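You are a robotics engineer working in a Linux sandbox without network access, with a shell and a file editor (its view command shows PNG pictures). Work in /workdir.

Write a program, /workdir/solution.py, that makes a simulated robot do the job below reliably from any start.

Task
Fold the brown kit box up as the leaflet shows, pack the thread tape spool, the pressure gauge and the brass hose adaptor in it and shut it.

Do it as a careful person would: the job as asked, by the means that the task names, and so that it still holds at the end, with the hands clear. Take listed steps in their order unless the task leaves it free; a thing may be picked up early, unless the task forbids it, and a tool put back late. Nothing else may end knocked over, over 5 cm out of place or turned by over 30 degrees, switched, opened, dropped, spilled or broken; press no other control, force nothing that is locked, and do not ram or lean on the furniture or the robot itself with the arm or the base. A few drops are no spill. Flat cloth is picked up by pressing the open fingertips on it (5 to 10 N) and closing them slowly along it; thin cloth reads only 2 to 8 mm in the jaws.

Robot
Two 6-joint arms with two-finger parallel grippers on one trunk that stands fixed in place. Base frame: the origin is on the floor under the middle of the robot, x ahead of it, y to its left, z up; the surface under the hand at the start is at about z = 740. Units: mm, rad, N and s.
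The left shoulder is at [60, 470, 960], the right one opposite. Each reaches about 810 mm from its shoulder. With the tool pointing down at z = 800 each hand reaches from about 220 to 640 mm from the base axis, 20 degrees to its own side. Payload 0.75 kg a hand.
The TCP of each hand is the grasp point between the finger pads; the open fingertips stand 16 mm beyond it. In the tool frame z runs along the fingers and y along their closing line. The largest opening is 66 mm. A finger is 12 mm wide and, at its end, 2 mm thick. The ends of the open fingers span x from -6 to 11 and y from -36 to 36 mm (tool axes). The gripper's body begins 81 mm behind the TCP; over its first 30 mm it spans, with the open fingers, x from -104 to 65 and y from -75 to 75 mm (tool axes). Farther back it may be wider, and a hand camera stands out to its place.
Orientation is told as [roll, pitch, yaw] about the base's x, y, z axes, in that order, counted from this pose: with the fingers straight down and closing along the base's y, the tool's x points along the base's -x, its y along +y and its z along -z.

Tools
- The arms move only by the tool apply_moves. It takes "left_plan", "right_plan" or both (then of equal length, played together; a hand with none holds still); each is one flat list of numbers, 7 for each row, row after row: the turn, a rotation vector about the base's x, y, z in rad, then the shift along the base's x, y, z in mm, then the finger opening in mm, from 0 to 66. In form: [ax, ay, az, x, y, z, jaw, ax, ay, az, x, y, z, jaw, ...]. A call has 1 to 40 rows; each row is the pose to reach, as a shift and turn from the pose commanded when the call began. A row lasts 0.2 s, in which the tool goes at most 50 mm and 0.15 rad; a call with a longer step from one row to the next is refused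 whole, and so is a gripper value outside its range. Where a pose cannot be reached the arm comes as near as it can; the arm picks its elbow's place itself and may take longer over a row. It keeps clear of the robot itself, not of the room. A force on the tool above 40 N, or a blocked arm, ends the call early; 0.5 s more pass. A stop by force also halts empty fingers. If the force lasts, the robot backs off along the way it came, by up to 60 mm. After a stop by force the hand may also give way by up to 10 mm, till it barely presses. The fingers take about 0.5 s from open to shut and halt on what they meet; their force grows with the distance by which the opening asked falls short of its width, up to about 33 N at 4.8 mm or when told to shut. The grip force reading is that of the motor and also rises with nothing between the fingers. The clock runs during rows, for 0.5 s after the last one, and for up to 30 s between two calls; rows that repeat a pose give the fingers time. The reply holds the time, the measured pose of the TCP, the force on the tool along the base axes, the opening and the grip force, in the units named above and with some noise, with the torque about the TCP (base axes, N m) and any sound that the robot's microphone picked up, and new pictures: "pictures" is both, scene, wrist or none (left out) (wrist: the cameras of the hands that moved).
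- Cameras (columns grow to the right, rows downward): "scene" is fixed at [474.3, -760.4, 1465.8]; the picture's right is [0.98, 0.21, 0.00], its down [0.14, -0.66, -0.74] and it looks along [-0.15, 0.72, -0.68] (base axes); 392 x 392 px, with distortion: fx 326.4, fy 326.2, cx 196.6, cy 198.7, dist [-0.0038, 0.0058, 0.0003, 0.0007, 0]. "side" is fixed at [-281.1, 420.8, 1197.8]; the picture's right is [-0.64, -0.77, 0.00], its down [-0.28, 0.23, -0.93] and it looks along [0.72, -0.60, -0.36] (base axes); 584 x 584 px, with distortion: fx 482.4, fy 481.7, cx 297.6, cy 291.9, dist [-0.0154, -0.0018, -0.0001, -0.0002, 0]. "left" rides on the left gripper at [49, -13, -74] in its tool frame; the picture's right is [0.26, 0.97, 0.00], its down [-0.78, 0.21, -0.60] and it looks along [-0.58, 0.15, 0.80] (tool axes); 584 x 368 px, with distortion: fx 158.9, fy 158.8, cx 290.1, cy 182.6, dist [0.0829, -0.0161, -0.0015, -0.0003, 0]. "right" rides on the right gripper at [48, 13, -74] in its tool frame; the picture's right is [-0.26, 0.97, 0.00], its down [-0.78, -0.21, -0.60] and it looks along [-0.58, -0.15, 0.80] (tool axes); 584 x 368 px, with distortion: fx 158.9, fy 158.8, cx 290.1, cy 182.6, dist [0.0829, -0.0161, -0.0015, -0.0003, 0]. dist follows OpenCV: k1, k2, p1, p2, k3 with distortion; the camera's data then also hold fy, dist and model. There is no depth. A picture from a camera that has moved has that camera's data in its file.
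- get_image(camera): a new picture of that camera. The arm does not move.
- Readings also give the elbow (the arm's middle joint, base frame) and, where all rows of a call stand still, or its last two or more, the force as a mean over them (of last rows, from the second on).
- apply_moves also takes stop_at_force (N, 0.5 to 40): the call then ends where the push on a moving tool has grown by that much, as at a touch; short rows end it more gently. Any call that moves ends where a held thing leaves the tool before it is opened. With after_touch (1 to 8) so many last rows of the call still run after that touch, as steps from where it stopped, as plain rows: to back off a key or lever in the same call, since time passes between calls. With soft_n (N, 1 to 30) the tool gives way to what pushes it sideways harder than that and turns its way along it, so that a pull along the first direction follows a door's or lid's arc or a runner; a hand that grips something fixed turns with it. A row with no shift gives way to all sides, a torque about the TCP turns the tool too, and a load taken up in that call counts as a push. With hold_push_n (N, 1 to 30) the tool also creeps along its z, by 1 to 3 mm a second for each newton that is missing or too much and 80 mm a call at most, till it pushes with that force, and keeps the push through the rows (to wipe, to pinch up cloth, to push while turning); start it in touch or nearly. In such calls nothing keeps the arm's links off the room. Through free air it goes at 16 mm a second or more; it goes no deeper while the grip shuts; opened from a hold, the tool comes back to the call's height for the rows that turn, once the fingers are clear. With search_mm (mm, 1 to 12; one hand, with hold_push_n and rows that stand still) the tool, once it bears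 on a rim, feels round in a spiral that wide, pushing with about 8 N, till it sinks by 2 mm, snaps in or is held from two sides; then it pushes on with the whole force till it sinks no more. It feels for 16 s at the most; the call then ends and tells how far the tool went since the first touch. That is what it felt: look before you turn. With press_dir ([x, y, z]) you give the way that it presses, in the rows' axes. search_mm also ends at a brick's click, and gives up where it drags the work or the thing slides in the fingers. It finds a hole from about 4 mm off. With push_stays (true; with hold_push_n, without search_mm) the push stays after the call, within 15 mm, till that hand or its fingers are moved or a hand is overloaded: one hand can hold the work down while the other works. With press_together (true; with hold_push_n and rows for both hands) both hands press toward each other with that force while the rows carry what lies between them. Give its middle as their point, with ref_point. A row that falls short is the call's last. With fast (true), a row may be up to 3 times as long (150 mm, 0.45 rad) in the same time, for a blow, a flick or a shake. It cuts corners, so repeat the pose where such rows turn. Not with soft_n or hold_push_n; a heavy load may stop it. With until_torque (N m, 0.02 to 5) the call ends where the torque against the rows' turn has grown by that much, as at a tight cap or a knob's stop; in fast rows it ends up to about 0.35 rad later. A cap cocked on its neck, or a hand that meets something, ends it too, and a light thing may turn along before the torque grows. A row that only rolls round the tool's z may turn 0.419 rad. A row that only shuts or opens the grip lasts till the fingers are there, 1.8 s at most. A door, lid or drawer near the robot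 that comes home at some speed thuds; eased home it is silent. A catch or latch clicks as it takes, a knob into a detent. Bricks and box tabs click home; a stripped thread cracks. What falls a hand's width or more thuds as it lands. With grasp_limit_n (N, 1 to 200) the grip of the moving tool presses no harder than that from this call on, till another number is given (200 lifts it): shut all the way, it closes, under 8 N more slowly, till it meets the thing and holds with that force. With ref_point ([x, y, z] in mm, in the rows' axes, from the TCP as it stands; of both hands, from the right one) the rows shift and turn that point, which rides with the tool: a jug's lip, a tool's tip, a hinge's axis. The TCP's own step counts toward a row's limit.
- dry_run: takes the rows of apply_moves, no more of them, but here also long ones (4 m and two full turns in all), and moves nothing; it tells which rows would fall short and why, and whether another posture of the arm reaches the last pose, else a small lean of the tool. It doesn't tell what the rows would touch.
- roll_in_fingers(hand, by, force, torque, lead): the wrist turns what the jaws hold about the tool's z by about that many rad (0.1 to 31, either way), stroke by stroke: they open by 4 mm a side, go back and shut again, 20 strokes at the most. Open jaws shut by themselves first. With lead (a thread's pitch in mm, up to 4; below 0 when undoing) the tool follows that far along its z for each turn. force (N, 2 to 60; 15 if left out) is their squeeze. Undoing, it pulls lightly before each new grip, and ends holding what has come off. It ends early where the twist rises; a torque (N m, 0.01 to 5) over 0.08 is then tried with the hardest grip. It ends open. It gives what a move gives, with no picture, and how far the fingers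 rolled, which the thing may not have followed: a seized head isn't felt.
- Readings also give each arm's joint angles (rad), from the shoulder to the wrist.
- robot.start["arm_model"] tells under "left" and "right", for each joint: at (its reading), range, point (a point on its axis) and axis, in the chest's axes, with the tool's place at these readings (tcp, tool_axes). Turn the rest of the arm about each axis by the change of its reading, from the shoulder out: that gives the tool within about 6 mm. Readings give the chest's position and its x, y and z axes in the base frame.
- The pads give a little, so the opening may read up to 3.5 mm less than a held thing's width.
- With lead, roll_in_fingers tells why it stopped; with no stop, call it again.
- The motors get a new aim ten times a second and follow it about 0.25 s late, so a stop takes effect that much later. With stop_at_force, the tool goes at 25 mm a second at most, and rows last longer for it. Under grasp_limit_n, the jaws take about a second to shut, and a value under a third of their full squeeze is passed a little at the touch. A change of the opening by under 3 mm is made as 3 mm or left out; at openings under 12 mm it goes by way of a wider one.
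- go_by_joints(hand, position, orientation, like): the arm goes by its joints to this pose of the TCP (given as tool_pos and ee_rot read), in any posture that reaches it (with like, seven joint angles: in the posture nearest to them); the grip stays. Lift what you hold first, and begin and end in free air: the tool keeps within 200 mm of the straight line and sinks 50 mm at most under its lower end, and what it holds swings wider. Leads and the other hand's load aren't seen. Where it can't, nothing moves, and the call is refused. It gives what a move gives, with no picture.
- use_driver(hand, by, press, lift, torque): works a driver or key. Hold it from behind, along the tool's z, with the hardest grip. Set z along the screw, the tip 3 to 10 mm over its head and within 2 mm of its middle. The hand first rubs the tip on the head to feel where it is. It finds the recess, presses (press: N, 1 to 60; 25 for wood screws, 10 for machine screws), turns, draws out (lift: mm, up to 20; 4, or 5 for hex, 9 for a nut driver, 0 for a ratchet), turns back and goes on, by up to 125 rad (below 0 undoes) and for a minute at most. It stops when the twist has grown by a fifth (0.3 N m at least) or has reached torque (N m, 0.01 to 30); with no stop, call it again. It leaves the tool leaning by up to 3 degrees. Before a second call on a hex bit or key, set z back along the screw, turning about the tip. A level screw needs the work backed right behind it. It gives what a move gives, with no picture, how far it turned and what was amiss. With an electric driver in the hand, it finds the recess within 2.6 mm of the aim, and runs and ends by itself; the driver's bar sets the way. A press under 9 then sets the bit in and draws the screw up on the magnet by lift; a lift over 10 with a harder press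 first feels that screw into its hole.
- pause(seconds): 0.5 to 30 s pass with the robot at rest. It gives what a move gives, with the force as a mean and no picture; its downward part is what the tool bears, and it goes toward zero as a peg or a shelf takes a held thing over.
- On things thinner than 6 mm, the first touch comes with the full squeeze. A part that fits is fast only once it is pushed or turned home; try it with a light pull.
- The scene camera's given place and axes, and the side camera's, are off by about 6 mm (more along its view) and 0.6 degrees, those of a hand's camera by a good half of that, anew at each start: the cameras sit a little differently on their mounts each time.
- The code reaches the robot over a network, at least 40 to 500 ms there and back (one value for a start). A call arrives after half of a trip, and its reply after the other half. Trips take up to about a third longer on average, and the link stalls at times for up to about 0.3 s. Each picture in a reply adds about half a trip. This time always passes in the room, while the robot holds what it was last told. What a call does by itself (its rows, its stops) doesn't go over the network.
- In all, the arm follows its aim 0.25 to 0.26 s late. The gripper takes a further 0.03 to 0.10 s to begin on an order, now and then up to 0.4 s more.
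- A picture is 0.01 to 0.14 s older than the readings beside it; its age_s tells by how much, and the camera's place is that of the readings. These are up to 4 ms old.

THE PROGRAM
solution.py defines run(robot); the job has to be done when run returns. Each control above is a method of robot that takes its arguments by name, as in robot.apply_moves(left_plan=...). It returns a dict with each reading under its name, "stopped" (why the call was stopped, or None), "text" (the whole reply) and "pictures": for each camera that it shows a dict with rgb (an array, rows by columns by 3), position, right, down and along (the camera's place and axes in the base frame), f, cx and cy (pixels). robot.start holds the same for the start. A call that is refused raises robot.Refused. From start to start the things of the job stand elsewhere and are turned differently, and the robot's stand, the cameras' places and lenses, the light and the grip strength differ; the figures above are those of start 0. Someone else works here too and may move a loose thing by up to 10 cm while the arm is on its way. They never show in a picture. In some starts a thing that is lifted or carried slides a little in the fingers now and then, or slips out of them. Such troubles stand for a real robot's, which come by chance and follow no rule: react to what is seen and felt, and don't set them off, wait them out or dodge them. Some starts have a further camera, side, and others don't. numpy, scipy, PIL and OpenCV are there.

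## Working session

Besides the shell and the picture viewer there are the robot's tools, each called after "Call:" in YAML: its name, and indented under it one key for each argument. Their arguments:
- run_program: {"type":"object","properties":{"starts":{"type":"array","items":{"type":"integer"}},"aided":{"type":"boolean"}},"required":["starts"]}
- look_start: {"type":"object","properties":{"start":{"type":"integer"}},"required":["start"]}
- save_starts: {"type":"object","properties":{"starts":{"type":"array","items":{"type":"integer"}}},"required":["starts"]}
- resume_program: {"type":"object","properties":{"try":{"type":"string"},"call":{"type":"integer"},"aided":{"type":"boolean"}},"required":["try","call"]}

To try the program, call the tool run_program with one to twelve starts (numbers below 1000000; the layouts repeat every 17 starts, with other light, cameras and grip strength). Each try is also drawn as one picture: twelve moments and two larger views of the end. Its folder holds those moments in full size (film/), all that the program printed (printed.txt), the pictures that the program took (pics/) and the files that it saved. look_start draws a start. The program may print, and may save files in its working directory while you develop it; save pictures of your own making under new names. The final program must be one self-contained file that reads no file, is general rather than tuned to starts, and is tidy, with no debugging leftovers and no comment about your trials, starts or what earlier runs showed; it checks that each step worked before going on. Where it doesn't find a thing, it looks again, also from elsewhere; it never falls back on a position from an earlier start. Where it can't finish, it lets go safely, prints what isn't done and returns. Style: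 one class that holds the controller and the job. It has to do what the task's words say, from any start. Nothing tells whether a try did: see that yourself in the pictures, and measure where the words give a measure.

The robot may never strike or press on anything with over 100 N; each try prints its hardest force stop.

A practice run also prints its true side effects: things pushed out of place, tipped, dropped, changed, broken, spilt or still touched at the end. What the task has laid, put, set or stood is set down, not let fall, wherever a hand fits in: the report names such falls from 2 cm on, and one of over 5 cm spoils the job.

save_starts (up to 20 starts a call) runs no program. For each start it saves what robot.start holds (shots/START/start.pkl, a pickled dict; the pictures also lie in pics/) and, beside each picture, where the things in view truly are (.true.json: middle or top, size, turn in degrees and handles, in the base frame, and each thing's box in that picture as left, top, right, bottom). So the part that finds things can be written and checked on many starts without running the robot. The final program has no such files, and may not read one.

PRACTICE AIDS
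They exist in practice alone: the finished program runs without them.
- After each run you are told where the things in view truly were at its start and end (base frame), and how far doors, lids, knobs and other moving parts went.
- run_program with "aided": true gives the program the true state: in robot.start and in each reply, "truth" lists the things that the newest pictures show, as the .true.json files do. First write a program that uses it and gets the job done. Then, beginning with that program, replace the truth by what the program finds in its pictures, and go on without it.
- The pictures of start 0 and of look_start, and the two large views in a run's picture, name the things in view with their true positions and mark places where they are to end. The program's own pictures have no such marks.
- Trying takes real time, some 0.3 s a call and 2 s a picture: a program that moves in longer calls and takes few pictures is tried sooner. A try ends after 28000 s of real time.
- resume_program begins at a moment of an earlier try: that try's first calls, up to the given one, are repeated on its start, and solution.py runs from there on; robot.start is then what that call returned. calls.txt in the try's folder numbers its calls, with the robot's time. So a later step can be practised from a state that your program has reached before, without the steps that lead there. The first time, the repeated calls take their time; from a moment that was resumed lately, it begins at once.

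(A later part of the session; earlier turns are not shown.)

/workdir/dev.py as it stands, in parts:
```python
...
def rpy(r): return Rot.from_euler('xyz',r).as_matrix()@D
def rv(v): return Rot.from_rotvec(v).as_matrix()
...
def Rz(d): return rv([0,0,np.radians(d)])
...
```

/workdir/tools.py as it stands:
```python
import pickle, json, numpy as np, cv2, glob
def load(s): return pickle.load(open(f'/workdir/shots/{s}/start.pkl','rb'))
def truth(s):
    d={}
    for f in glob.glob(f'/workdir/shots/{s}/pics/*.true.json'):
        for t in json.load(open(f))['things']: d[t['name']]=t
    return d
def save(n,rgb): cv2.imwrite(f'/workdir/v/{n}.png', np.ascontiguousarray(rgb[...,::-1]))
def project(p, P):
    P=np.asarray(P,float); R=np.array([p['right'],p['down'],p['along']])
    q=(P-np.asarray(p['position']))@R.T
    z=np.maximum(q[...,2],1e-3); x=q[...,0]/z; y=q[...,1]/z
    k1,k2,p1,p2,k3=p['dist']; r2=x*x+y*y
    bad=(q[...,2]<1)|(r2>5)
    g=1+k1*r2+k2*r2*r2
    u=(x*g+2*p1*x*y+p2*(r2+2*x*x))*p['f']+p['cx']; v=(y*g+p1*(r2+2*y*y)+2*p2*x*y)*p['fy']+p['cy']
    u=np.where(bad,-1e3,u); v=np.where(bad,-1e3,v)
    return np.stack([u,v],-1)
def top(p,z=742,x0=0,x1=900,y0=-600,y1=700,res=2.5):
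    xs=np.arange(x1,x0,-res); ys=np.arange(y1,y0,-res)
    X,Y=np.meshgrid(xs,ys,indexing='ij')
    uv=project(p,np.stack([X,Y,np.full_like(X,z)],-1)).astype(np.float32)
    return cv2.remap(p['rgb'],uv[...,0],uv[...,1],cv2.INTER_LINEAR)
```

```bash
cd /workdir; ls runs/002_start9 runs/002_start9/pics | head -70; head -c 3500 runs/002_start9/printed.txt; head -5 runs/002_start9/calls.txt
```

```text
runs/002_start9:
calls.txt
film
film.png
log.pkl
pics
printed.txt
solution.py

runs/002_start9/pics:
000_left.json
000_left.png
000_right.json
000_right.png
000_scene.json
000_scene.png
000_side.json
000_side.png
002_left.json
002_left.png
003_left.json
003_left.png
005_left.json
005_left.png
006_left.json
006_left.png
008_left.json
008_left.png
009_left.json
009_left.png
012_right.json
012_right.png
013_right.json
013_right.png
014_right.json
014_right.png
016_right.json
016_right.png
017_right.json
017_right.png
019_right.json
019_right.png
026_right.json
026_right.png
026_scene.json
026_scene.png
034_right.json
034_right.png
035_side.json
035_side.png
036_scene.json
036_scene.png
/workdir/runs/002_start9 ['Refused', 'start']
<class 'list'>
[1]  right t=1.3 p [ 332.1 -350.9  950. ] err [ 2.1 -0.9  0. ] [-0.1  0.3  0.2] F [5.6, 2.4, -0.3] jaw 66.0 0.1
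[2]  left t=3.8 p [377.9  60.7 907.9] err [-2.1  0.7  7.9] [-0.9  1.2  0.4] F [-0.1, -1.4, 2.6] jaw 66.0 0.0
[3]  left t=5.5 p [376.9  61.3 827.5] err [-3.1  1.3  7.5] [-0.9  1.2  0.2] F [1.1, -1.6, 2.3] jaw 66.0 0.0
[4]  left t=8.1 p [395.2 101.6 844.7] err [-4.8  1.6 -5.3] [ 0.   0.8 -0.6] F [6.9, -8.6, -2.4] jaw 66.0 0.0
[5]  left t=12.3 p [326.3 200.8 851.4] err [-3.7  0.8  1.4] [0.5 2.8 0.3] F [4.7, -5.9, -1.9] jaw 66.0 0.0
[6]  left t=13.8 p [393.5 204.7 834. ] err [-6.5  4.7  4. ] [0.2 2.4 0.3] F [-5.7, 4.7, 1.2] jaw 66.0 0.0
[7]  left t=16.1 p [396.2 168.  833.2] err [-3.8  8.   3.2] [1.3 2.6 0.9] F [-7.0, 5.1, 0.4] jaw 66.0 0.0
time_s: 16.1
left_tool_pos: [396.2, 168.0, 833.2]
left_ee_rot: [-0.049, -0.012, -2.253]
left_force: [-7.0, 5.1, 0.4]
left_ft_torque: [0.03, -0.09, 0.08]
left_opening: 66.0
left_finger_force: 0.0
left_joint angles: [0.726, 0.538, 0.0, 1.576, 0.014, 1.077, -1.536]
left_elbow: [213.2, 334.1, 1187.1]
right_tool_pos: [330.7, -351.1, 949.0]
right_ee_rot: [-0.002, 0.005, 0.002]
right_force: [3.1, 1.1, -1.3]
right_ft_torque: [0.01, 0.08, 0.05]
right_opening: 66.0
right_finger_force: 0.0
right_joint angles: [0.414, -0.131, 0.0, 2.1, 0.0, 1.178, 0.412]
right_elbow: [78.1, -461.9, 1265.1]
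left joints allow a turn about the tool's z of: [1.396, -4.538]
chest position: [-0.2, -0.1, 960.0]
chest axes: [[1.0, 0.0, 0.0], [0.0, 1.0, 0.0], [0.0, 0.0, 1.0]]
dict_keys(['stopped', 'text', 'time_s', 'left_tool_pos', 'left_ee_rot', 'left_force', 'left_ft_torque', 'left_opening', 'left_finger_force', 'left_joint angles', 'left_elbow', 'right_tool_pos', 'right_ee_rot', 'right_force', 'right_ft_torque', 'right_opening', 'right_finger_force', 'right_joint angles', 'right_elbow', "left joints allow a turn about the tool's z of", 'chest position', 'chest axes', 'truth', 'pictures', 'cmd'])
[9]  right t=23.0 p [379.7 -64.4 896.2] err [-0.3 -4.4 -3.8] [-0.2  0.4 -0.7] F [-5.9, -6.4, -0.5] jaw 0.0 19.3
[10]  right t=24.7 p [381.6 -61.7 822.4] err [ 1.6 -1.7  2.4] [ 0.5 -0.2 -0.4] F [0.7, 0.8, 2.1] jaw 0.0 19.1
[11]  right t=27.4 p [396.7 -61.9 846.7] err [-3.3 -1.9 -3.3] [-0.9 -0.1  0.6] F [-6.5, -8.1, -0.1] jaw 0.0 19.5
[12]  right t=31.4 p [ 330.9 -104.8  839.7] err [  0.9  -4.8 -10.3] [-0.7  1.7 -0.7] F [5.3, 6.8, -2.9] jaw 0.0 19.6
[13]  right t=32.9 p [ 397.4 -105.3  827.1] err [-2.6 -5.3 -2.9] [ 0.   1.3 -0.4] F [-5.4, -6.6, 1.7] jaw 0.0 19.4
[14]  right t=35.3 p [400.1 -65.6 825.4] err [ 0.1 -5.6 -4.6] [-0.4  2.  -0.8] F [-6.0, -8.4, 0.0] jaw 0.0 19.1
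[15]  right t=39.0 p [401.8 -62.7 790.1] err [ 1.8 -2.7  0.1] [0.5 0.1 0.1] F [-0.4, -0.8, 1.7] jaw 0.0 19.6
[16] settle right t=40.0 p [398.7 -62.9 786.9] err [ 0.5 -5.6 -3. ] [0.1 0.5 0. ] F [-4.5, -6.5, 1.7] jaw 0.0 19.5
[17] settle right t=40.9 p [399.4 -60.9 788.8] err [-0.1 -6.5 -4.2] [-0.2  0.5 -0.1] F [-4.8, -7.6, 0.5] jaw 0.0 19.3
[18] settle right t=41.9 p [400.6 -59.5 790.3] err [ 0.5 -6.  -3.9] [-0.2  0.5 -0.1] F [-6.0, -8.1, 2.0] jaw 0.0 19.3
[19] settle right t=42.8 p [400.6 -59.3 790.3] err [ 1.1 -5.3 -3.6] [-0.2  0.4 -0.2] F [-5.9, -8.1, 2.0] jaw 0.0 19.5
  stopped: stopped in row 2 (right hand): the force on the tool changed by as much as was asked; the commanded pose now lies on the row's line, as far along as the tool got
[20] touch right t=45.5 p [402.4 -56.6 760. ] err [0. 0. 0.] [0. 0. 0.] 1 1.3 s apply_moves
2 3.8 s apply_moves
3 5.5 s apply_moves
4 8.1 s apply_moves
5 12.3 s apply_moves
```

```bash
cd /workdir; cat >> tools.py <<'E'
def log(run): return pickle.load(open(glob.glob(f'/workdir/runs/{run}*/log.pkl')[0],'rb'))
def sheet(ims,cols,name='a',scale=1):
    h=max(i.shape[0] for i in ims); w=max(i.shape[1] for i in ims)
    ims=[np.pad(i,((0,h-i.shape[0]),(0,w-i.shape[1]),(0,0))) for i in ims]
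    while len(ims)%cols: ims.append(np.zeros_like(ims[0]))
    im=np.vstack([np.hstack(ims[i:i+cols]) for i in range(0,len(ims),cols)])
    if scale!=1: im=cv2.resize(im,None,fx=scale,fy=scale,interpolation=cv2.INTER_AREA if scale<1 else cv2.INTER_CUBIC)
    save(name,im)
E
python3 -c "
from tools import *
L=log('002')
ims=[p['rgb'] for o in L[1:] for c,p in o['pictures'].items() if c in('left','right')]
sheet(ims[:12],3)
"
```

```text
(no output)
```

View /workdir/v/a.png

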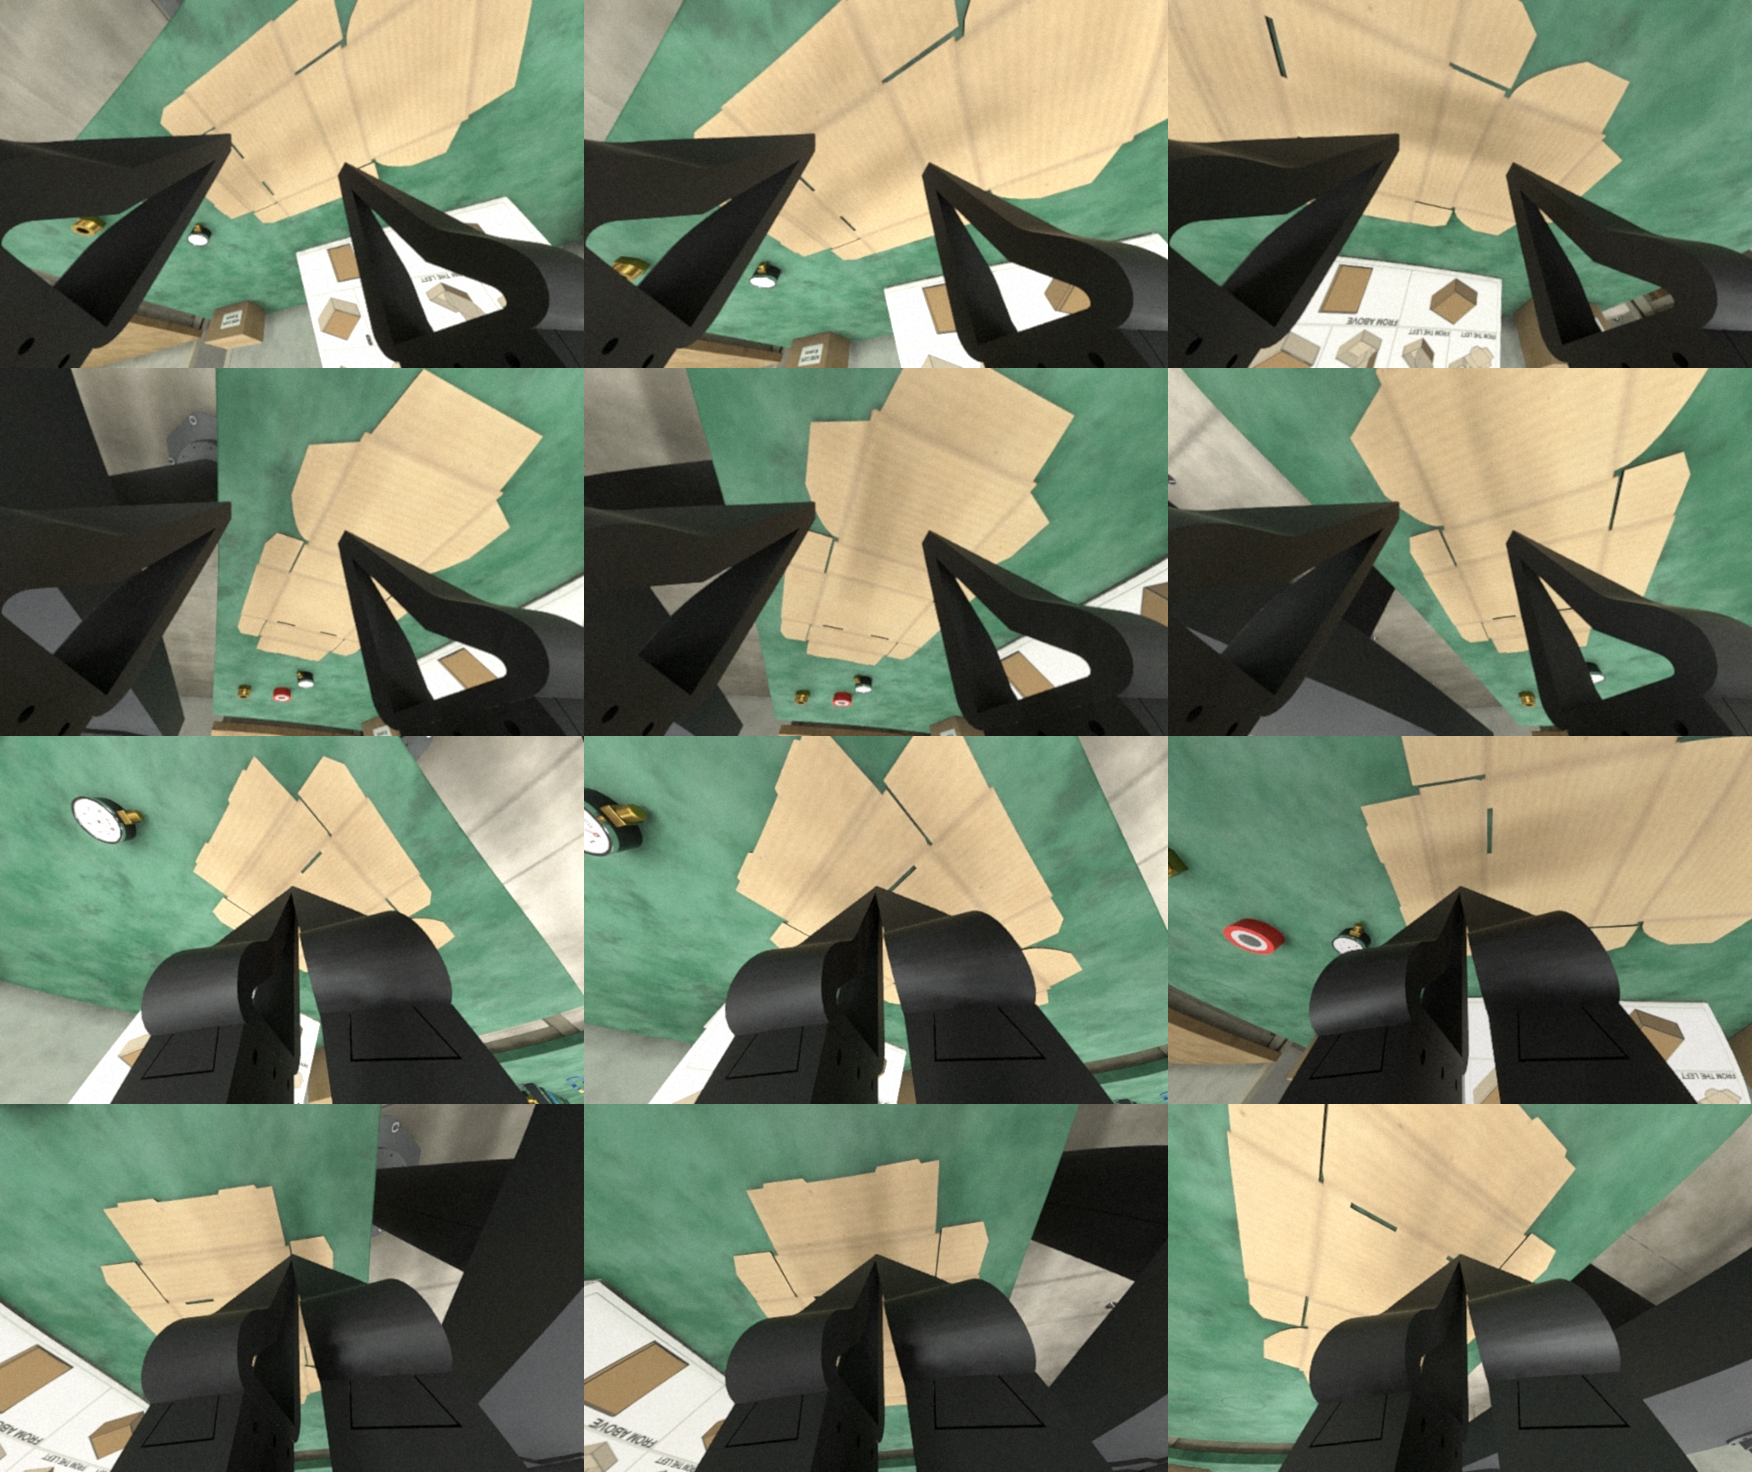

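```bash
cd /workdir; cat >> tools.py <<'E'
def boxtop(p,c,yaw,z=743,res=0.5,xr=(-150,150),yr=(-195,300)):
    xs=np.arange(xr[0],xr[1],res); ys=np.arange(yr[0],yr[1],res)
    X,Y=np.meshgrid(xs[::-1],ys[::-1],indexing='ij'); a=np.radians(yaw)
    P=np.stack([c[0]+X*np.cos(a)-Y*np.sin(a),c[1]+X*np.sin(a)+Y*np.cos(a),np.full_like(X,z)],-1)
    uv=project(p,P).astype(np.float32)
    return cv2.remap(p['rgb'],uv[...,0],uv[...,1],cv2.INTER_CUBIC)
E
python3 -c "
from tools import *
L=log('002')
ps=[p for o in L[1:] for c,p in o['pictures'].items() if c in('left','right')]
ims=[boxtop(ps[i],[432,16],-5,res=0.6) for i in (0,4,6,9)]
ims+=[boxtop(L[0]['pictures']['side'],[432,16],-5,res=0.6),boxtop(L[0]['pictures']['scene'],[432,16],-5,res=0.6)]
for im in ims:
    for y in (-124.4,-117.5,-66.6,66.6,117.7,240.6): cv2.line(im,(int((300-y)/.6),0),(int((300-y)/.6),999),(0,0,255))
    for x in (-81.5,81.5): cv2.line(im,(0,int((150-x)/.6)),(999,int((150-x)/.6)),(0,0,255))
sheet(ims,2)
"
```

```text
(no output)
```

View /workdir/v/a.png

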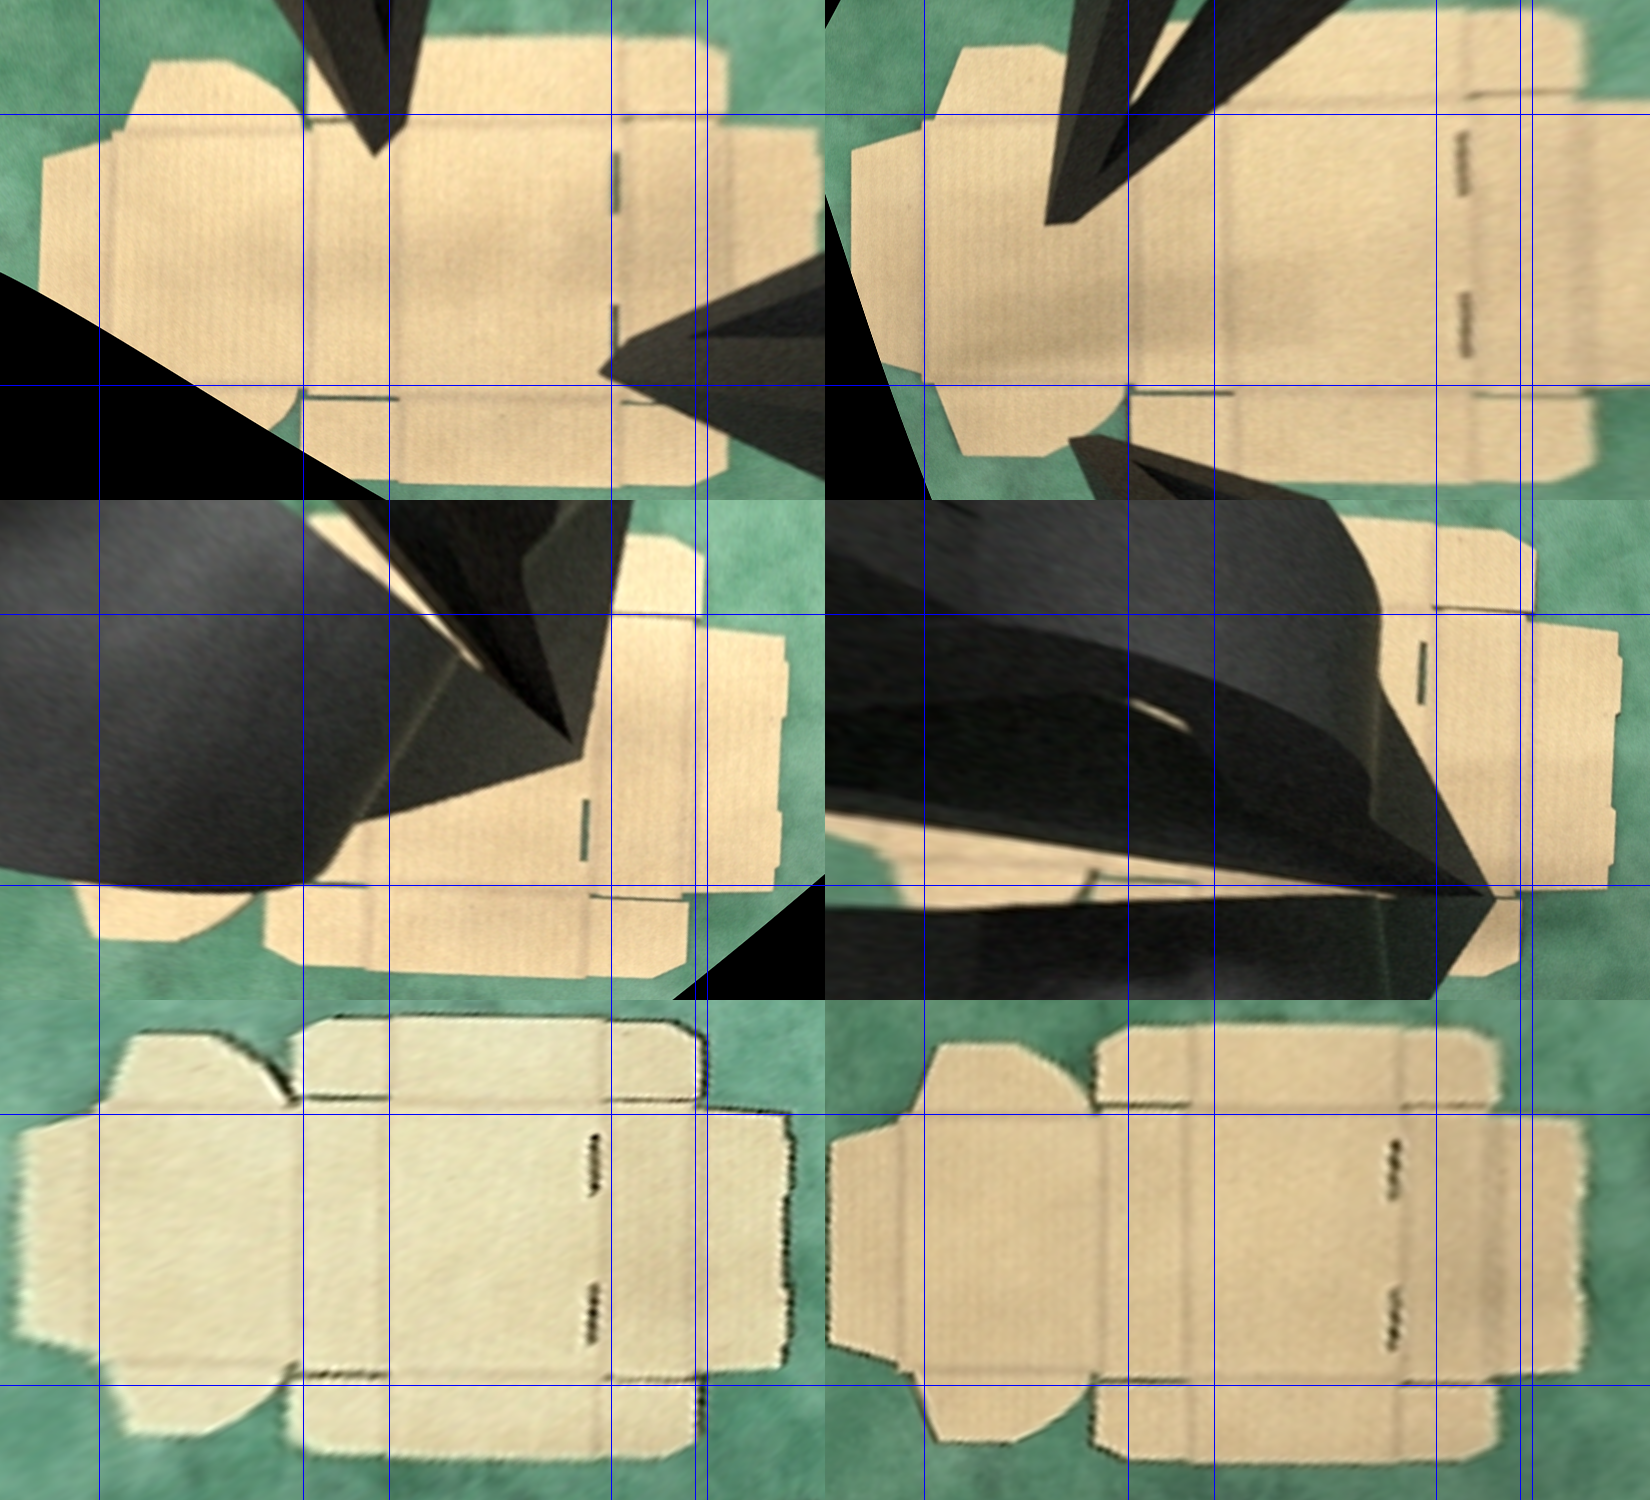

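```bash
cd /workdir; cat > fit0.py <<'E'
from tools import *
from dev import *
from scipy.optimize import least_squares
from scipy.ndimage import map_coordinates
L=log('002')
obs=[(c,o) for o in L[1:] for c,p in o['pictures'].items() if c in('left','right')][:12]
names=dict(fx=61,fx2=72,lx=77.3,wy0=234,wx=119,wy1=219,wy2=171,a1x=112,a1y=152,a2x=98,a2y=133,a3x=78,a3y=120,eby=120.3,ebx=120,ebc=98,ex=131.5,efy=-121.7,efx=120,efc=-100,ix=77.5,iy=-172,t0=29,t1=62,ei=83)
def segs(v):
    g=dict(zip(names,v)); g=type('G',(),g)
    H=[[(0,282.6),(g.fx,282.6),(g.fx2,240.6)],[(g.lx,240.6),(g.lx,g.wy0),(g.wx,g.wy1),(g.wx,g.wy2),(g.a1x,g.a1y),(g.a2x,g.a2y),(g.a3x,g.a3y)],
       [(95,g.eby),(g.ebx,g.eby),(g.ex,g.ebc),(g.ex,63.3)],[(132.9,63.3),(132.9,-63.3)],[(g.ex,-63.3),(g.ex,g.efc),(g.efx,g.efy),(g.ei,g.efy)],[(g.ix,-124.4),(g.ix,g.iy),(g.t1,g.iy)],[(g.t1-1,-174.8),(g.t0+1,-174.8)],[(g.t0,g.iy),(0,g.iy)]]
    S=[(a,b) for h in H for a,b in zip(h,h[1:])]
    S+=[((-b[0],b[1]),(-a[0],a[1])) for a,b in S]
    return np.array(S,float)
v0=np.array(list(names.values()),float)
S0=segs(v0); idx=[];tt=[]
for i,(a,b) in enumerate(S0):
    l=np.linalg.norm(b-a); n=max(1,int((l-3)/3))
    for t in (2+(l-4)*(np.arange(n)+.5)/n)/l: idx.append(i);tt.append(t)
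idx=np.array(idx);tt=np.array(tt)[:,None]
Rb=Rz(-5); cb=np.array([432,16,740.])
def cam(p,x):
    R=np.array([p['right'],p['down'],p['along']])@rv(x[:3]).T
    q=dict(p); q['right'],q['down'],q['along']=R; q['position']=p['position']+x[3:]; return q
def pts(v,q):
    S=segs(v); P=S[idx,0]*(1-tt)+S[idx,1]*tt; T=S[idx,1]-S[idx,0]; T/=np.linalg.norm(T,axis=1)[:,None]
    N=np.c_[-T[:,1],T[:,0],0*T[:,0]]@Rb.T
    P=np.c_[P,0*P[:,0]]@Rb.T+cb
    face=((q['position']-P)*N).sum(1)>0
    P[:,2]+=np.where(face,1.4,2.8)
    return P,N,np.c_[T,0*T[:,0]]@Rb.T
def measure(v,q,rng):
    P,N,T=pts(v,q); uv=project(q,P); t=project(q,P+T)-uv; n=np.c_[-t[:,1],t[:,0]]; n/=np.linalg.norm(n,axis=1)[:,None]+1e-9
    n*=np.sign(((project(q,P+N)-uv)*n).sum(1))[:,None]
    s=np.arange(-rng-3,rng+3.01,.5); g=uv[:,None]+n[:,None]*s[None,:,None]
    im=q['rgb'].astype(np.float32); pr=cv2.remap(im,g[...,0].astype(np.float32),g[...,1].astype(np.float32),cv2.INTER_LINEAR)
    inn=pr[:,:-12]; out=pr[:,12:]; gr=pr[:,4:-8,0]-pr[:,8:-4,0]
    ok=(out[...,1]>out[...,0]*1.15)&(out[...,1]>50)&(inn[...,0]>inn[...,1]*1.05)&(inn[...,0]>120)
    sc=gr*ok; k=np.clip(sc.argmax(1),1,sc.shape[1]-2); i=np.arange(len(k)); good=sc[i,k]>30
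    a,b,c=gr[i,k-1],gr[i,k],gr[i,k+1]; d=np.clip((a-c)/(2*(a-2*b+c)-1e-6),-1,1)
    return uv+n*(s[6:-6][k]+d*.5)[:,None],n,good
X=np.zeros((len(obs),6)); v=v0.copy()
for it,rng in enumerate([25,15,8,4,3,2.5,2,2]):
    M=[measure(v,cam(o['pictures'][c],x),rng) for (c,o),x in zip(obs,X)]
    def res1(v,x,j):
        c,o=obs[j]; q=cam(o['pictures'][c],x); m,n,g=M[j]
        return np.r_[((project(q,pts(v,q)[0][g])-m[g])*n[g]).sum(1),x[:3]*3,x[3:]*.01]
    if it<4:
        for j in range(len(obs)): X[j]=least_squares(lambda x:res1(v,x,j),X[j],loss='cauchy',f_scale=rng/4,x_scale=[.01]*3+[1]*3).x
    else:
        f=lambda z:np.concatenate([res1(z[:len(v)],z[len(v)+6*j:len(v)+6*j+6],j) for j in range(len(obs))]+[(z[:len(v)]-v0)*.1])
        r=least_squares(f,np.r_[v,X.ravel()],loss='cauchy',f_scale=.6,x_scale='jac',max_nfev=8); v=r.x[:len(v)]; X=r.x[len(v):].reshape(-1,6)
        print(np.median(abs(r.fun)))
print({k:round(float(a),1) for k,a in zip(names,v)})
ims=[]
for j,(c,o) in enumerate(obs):
    p=o['pictures'][c]; x=X[j]; tip=np.array(o[c+'_tool_pos'])+rpy(o[c+'_ee_rot'])[:,2]*16
    print(c,M[j][2].sum(),'rot',np.degrees(x[:3]),'rot(tool)',np.degrees(x[:3])@rpy(o[c+'_ee_rot']),'cam',x[3:],'tip',rv(x[:3])@(tip-p['position'])+p['position']+x[3:]-tip,np.round(o[c+'_joint angles'],2).tolist())
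    if j in (3,6,8,1):
        im=boxtop(cam(p,x),[432,16],-5,res=.3,xr=(-140,140),yr=(-180,290))
        for a,b in segs(v): cv2.line(im,(int((290-a[1])/.3)-1,int((140-a[0])/.3)-1),(int((290-b[1])/.3)-1,int((140-b[0])/.3)-1),(0,0,255))
        ims.append(im)
sheet([ims[1][:,:800],ims[2][:,700:],ims[0][:,200:1000],ims[3][:,700:]],2)
E
python3 fit0.py
```

```text
0.17298170722176612
0.14631425407153198
0.14525084496677326
0.1422114943935645
{'fx': 60.5, 'fx2': 72.3, 'lx': 78.0, 'wy0': 233.5, 'wx': 120.1, 'wy1': 216.8, 'wy2': 171.2, 'a1x': 109.8, 'a1y': 150.7, 'a2x': 94.7, 'a2y': 130.8, 'a3x': 76.8, 'a3y': 123.0, 'eby': 121.5, 'ebx': 120.8, 'ebc': 101.6, 'ex': 130.9, 'efy': -121.4, 'efx': 121.0, 'efc': -101.4, 'ix': 77.4, 'iy': -171.9, 't0': 29.2, 't1': 62.1, 'ei': 83.1}
left 281 rot [ 1.5 -2.   0.8] rot(tool) [-2.5 -0.1 -0.8] cam [-1.5 -2.8 -8.2] tip [ 1.9  0.1 -7.6] [0.9, 0.63, 0.0, 1.14, 0.03, 1.37, 0.03]
left 209 rot [ 1.6 -1.6  0.4] rot(tool) [-2.2  0.2 -0.4] cam [ 0.  -3.4 -6.9] tip [ 2.7 -0.7 -6.6] [0.9, 0.72, 0.0, 1.26, 0.03, 1.16, 0.02]
left 182 rot [ 1.4 -1.3  0.2] rot(tool) [-1.4 -1.3 -0.2] cam [ 0.4  0.  -7.2] tip [ 2.4  2.3 -5.8] [0.83, 0.64, 0.0, 1.35, 0.01, 1.16, 0.81]
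left 341 rot [ 1.6 -1.2 -0. ] rot(tool) [-1.2  1.6 -0. ] cam [ 0.  -6.1 -6.5] tip [ 1.9 -3.5 -7.6] [0.78, 0.3, 0.0, 1.91, 0.03, 0.98, -0.81]
left 307 rot [ 1.8 -1.1 -0. ] rot(tool) [-1.1  1.8 -0.1] cam [-1.3 -6.  -5.2] tip [ 0.4 -3.1 -6.5] [0.66, 0.46, 0.0, 1.71, 0.03, 1.0, -0.92]
left 261 rot [ 1.8 -1.4  0.2] rot(tool) [ 0.1  2.2 -0.3] cam [-3.4 -6.2 -4.5] tip [-1.1 -3.5 -6.4] [0.73, 0.54, 0.0, 1.58, 0.01, 1.08, -1.54]
right 231 rot [-1.7  0.2  2.6] rot(tool) [ 1.   1.4 -2.6] cam [ 6.7 -1.4 -2.4] tip [ 5.1 -2.2 -3.3] [0.9, 0.64, 0.0, 1.17, 0.0, 1.34, 0.04]
right 229 rot [-1.6  0.2  2.6] rot(tool) [ 0.8  1.3 -2.6] cam [ 7.1 -2.5 -1.9] tip [ 5.4 -3.1 -2.9] [0.9, 0.73, 0.0, 1.26, 0.0, 1.14, 0.04]
right 120 rot [-1.5  0.7  2.4] rot(tool) [ 1.5  0.7 -2.4] cam [ 4.9 -4.6 -3.6] tip [ 4.3 -4.9 -3.9] [0.88, 0.74, 0.0, 1.15, -0.01, 1.26, 0.88]
right 165 rot [-1.1  0.2  2.5] rot(tool) [-0.2  1.1 -2.5] cam [ 8.7 -0.2 -2.4] tip [ 6.2 -1.4 -3.4] [0.93, 0.52, 0.0, 1.58, 0.02, 1.07, -0.64]
right 156 rot [-1.1  0.4  2.6] rot(tool) [-0.4  1.1 -2.5] cam [ 7.9  0.4 -2. ] tip [ 5.1 -0.8 -3. ] [0.82, 0.66, 0.0, 1.37, 0.02, 1.13, -0.75]
right 179 rot [-1.   0.9  2.6] rot(tool) [-1.4  0.3 -2.5] cam [ 9.4  4.1 -2.3] tip [ 6.   1.4 -2.8] [0.86, 0.78, 0.0, 1.15, 0.02, 1.24, -1.4]
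```

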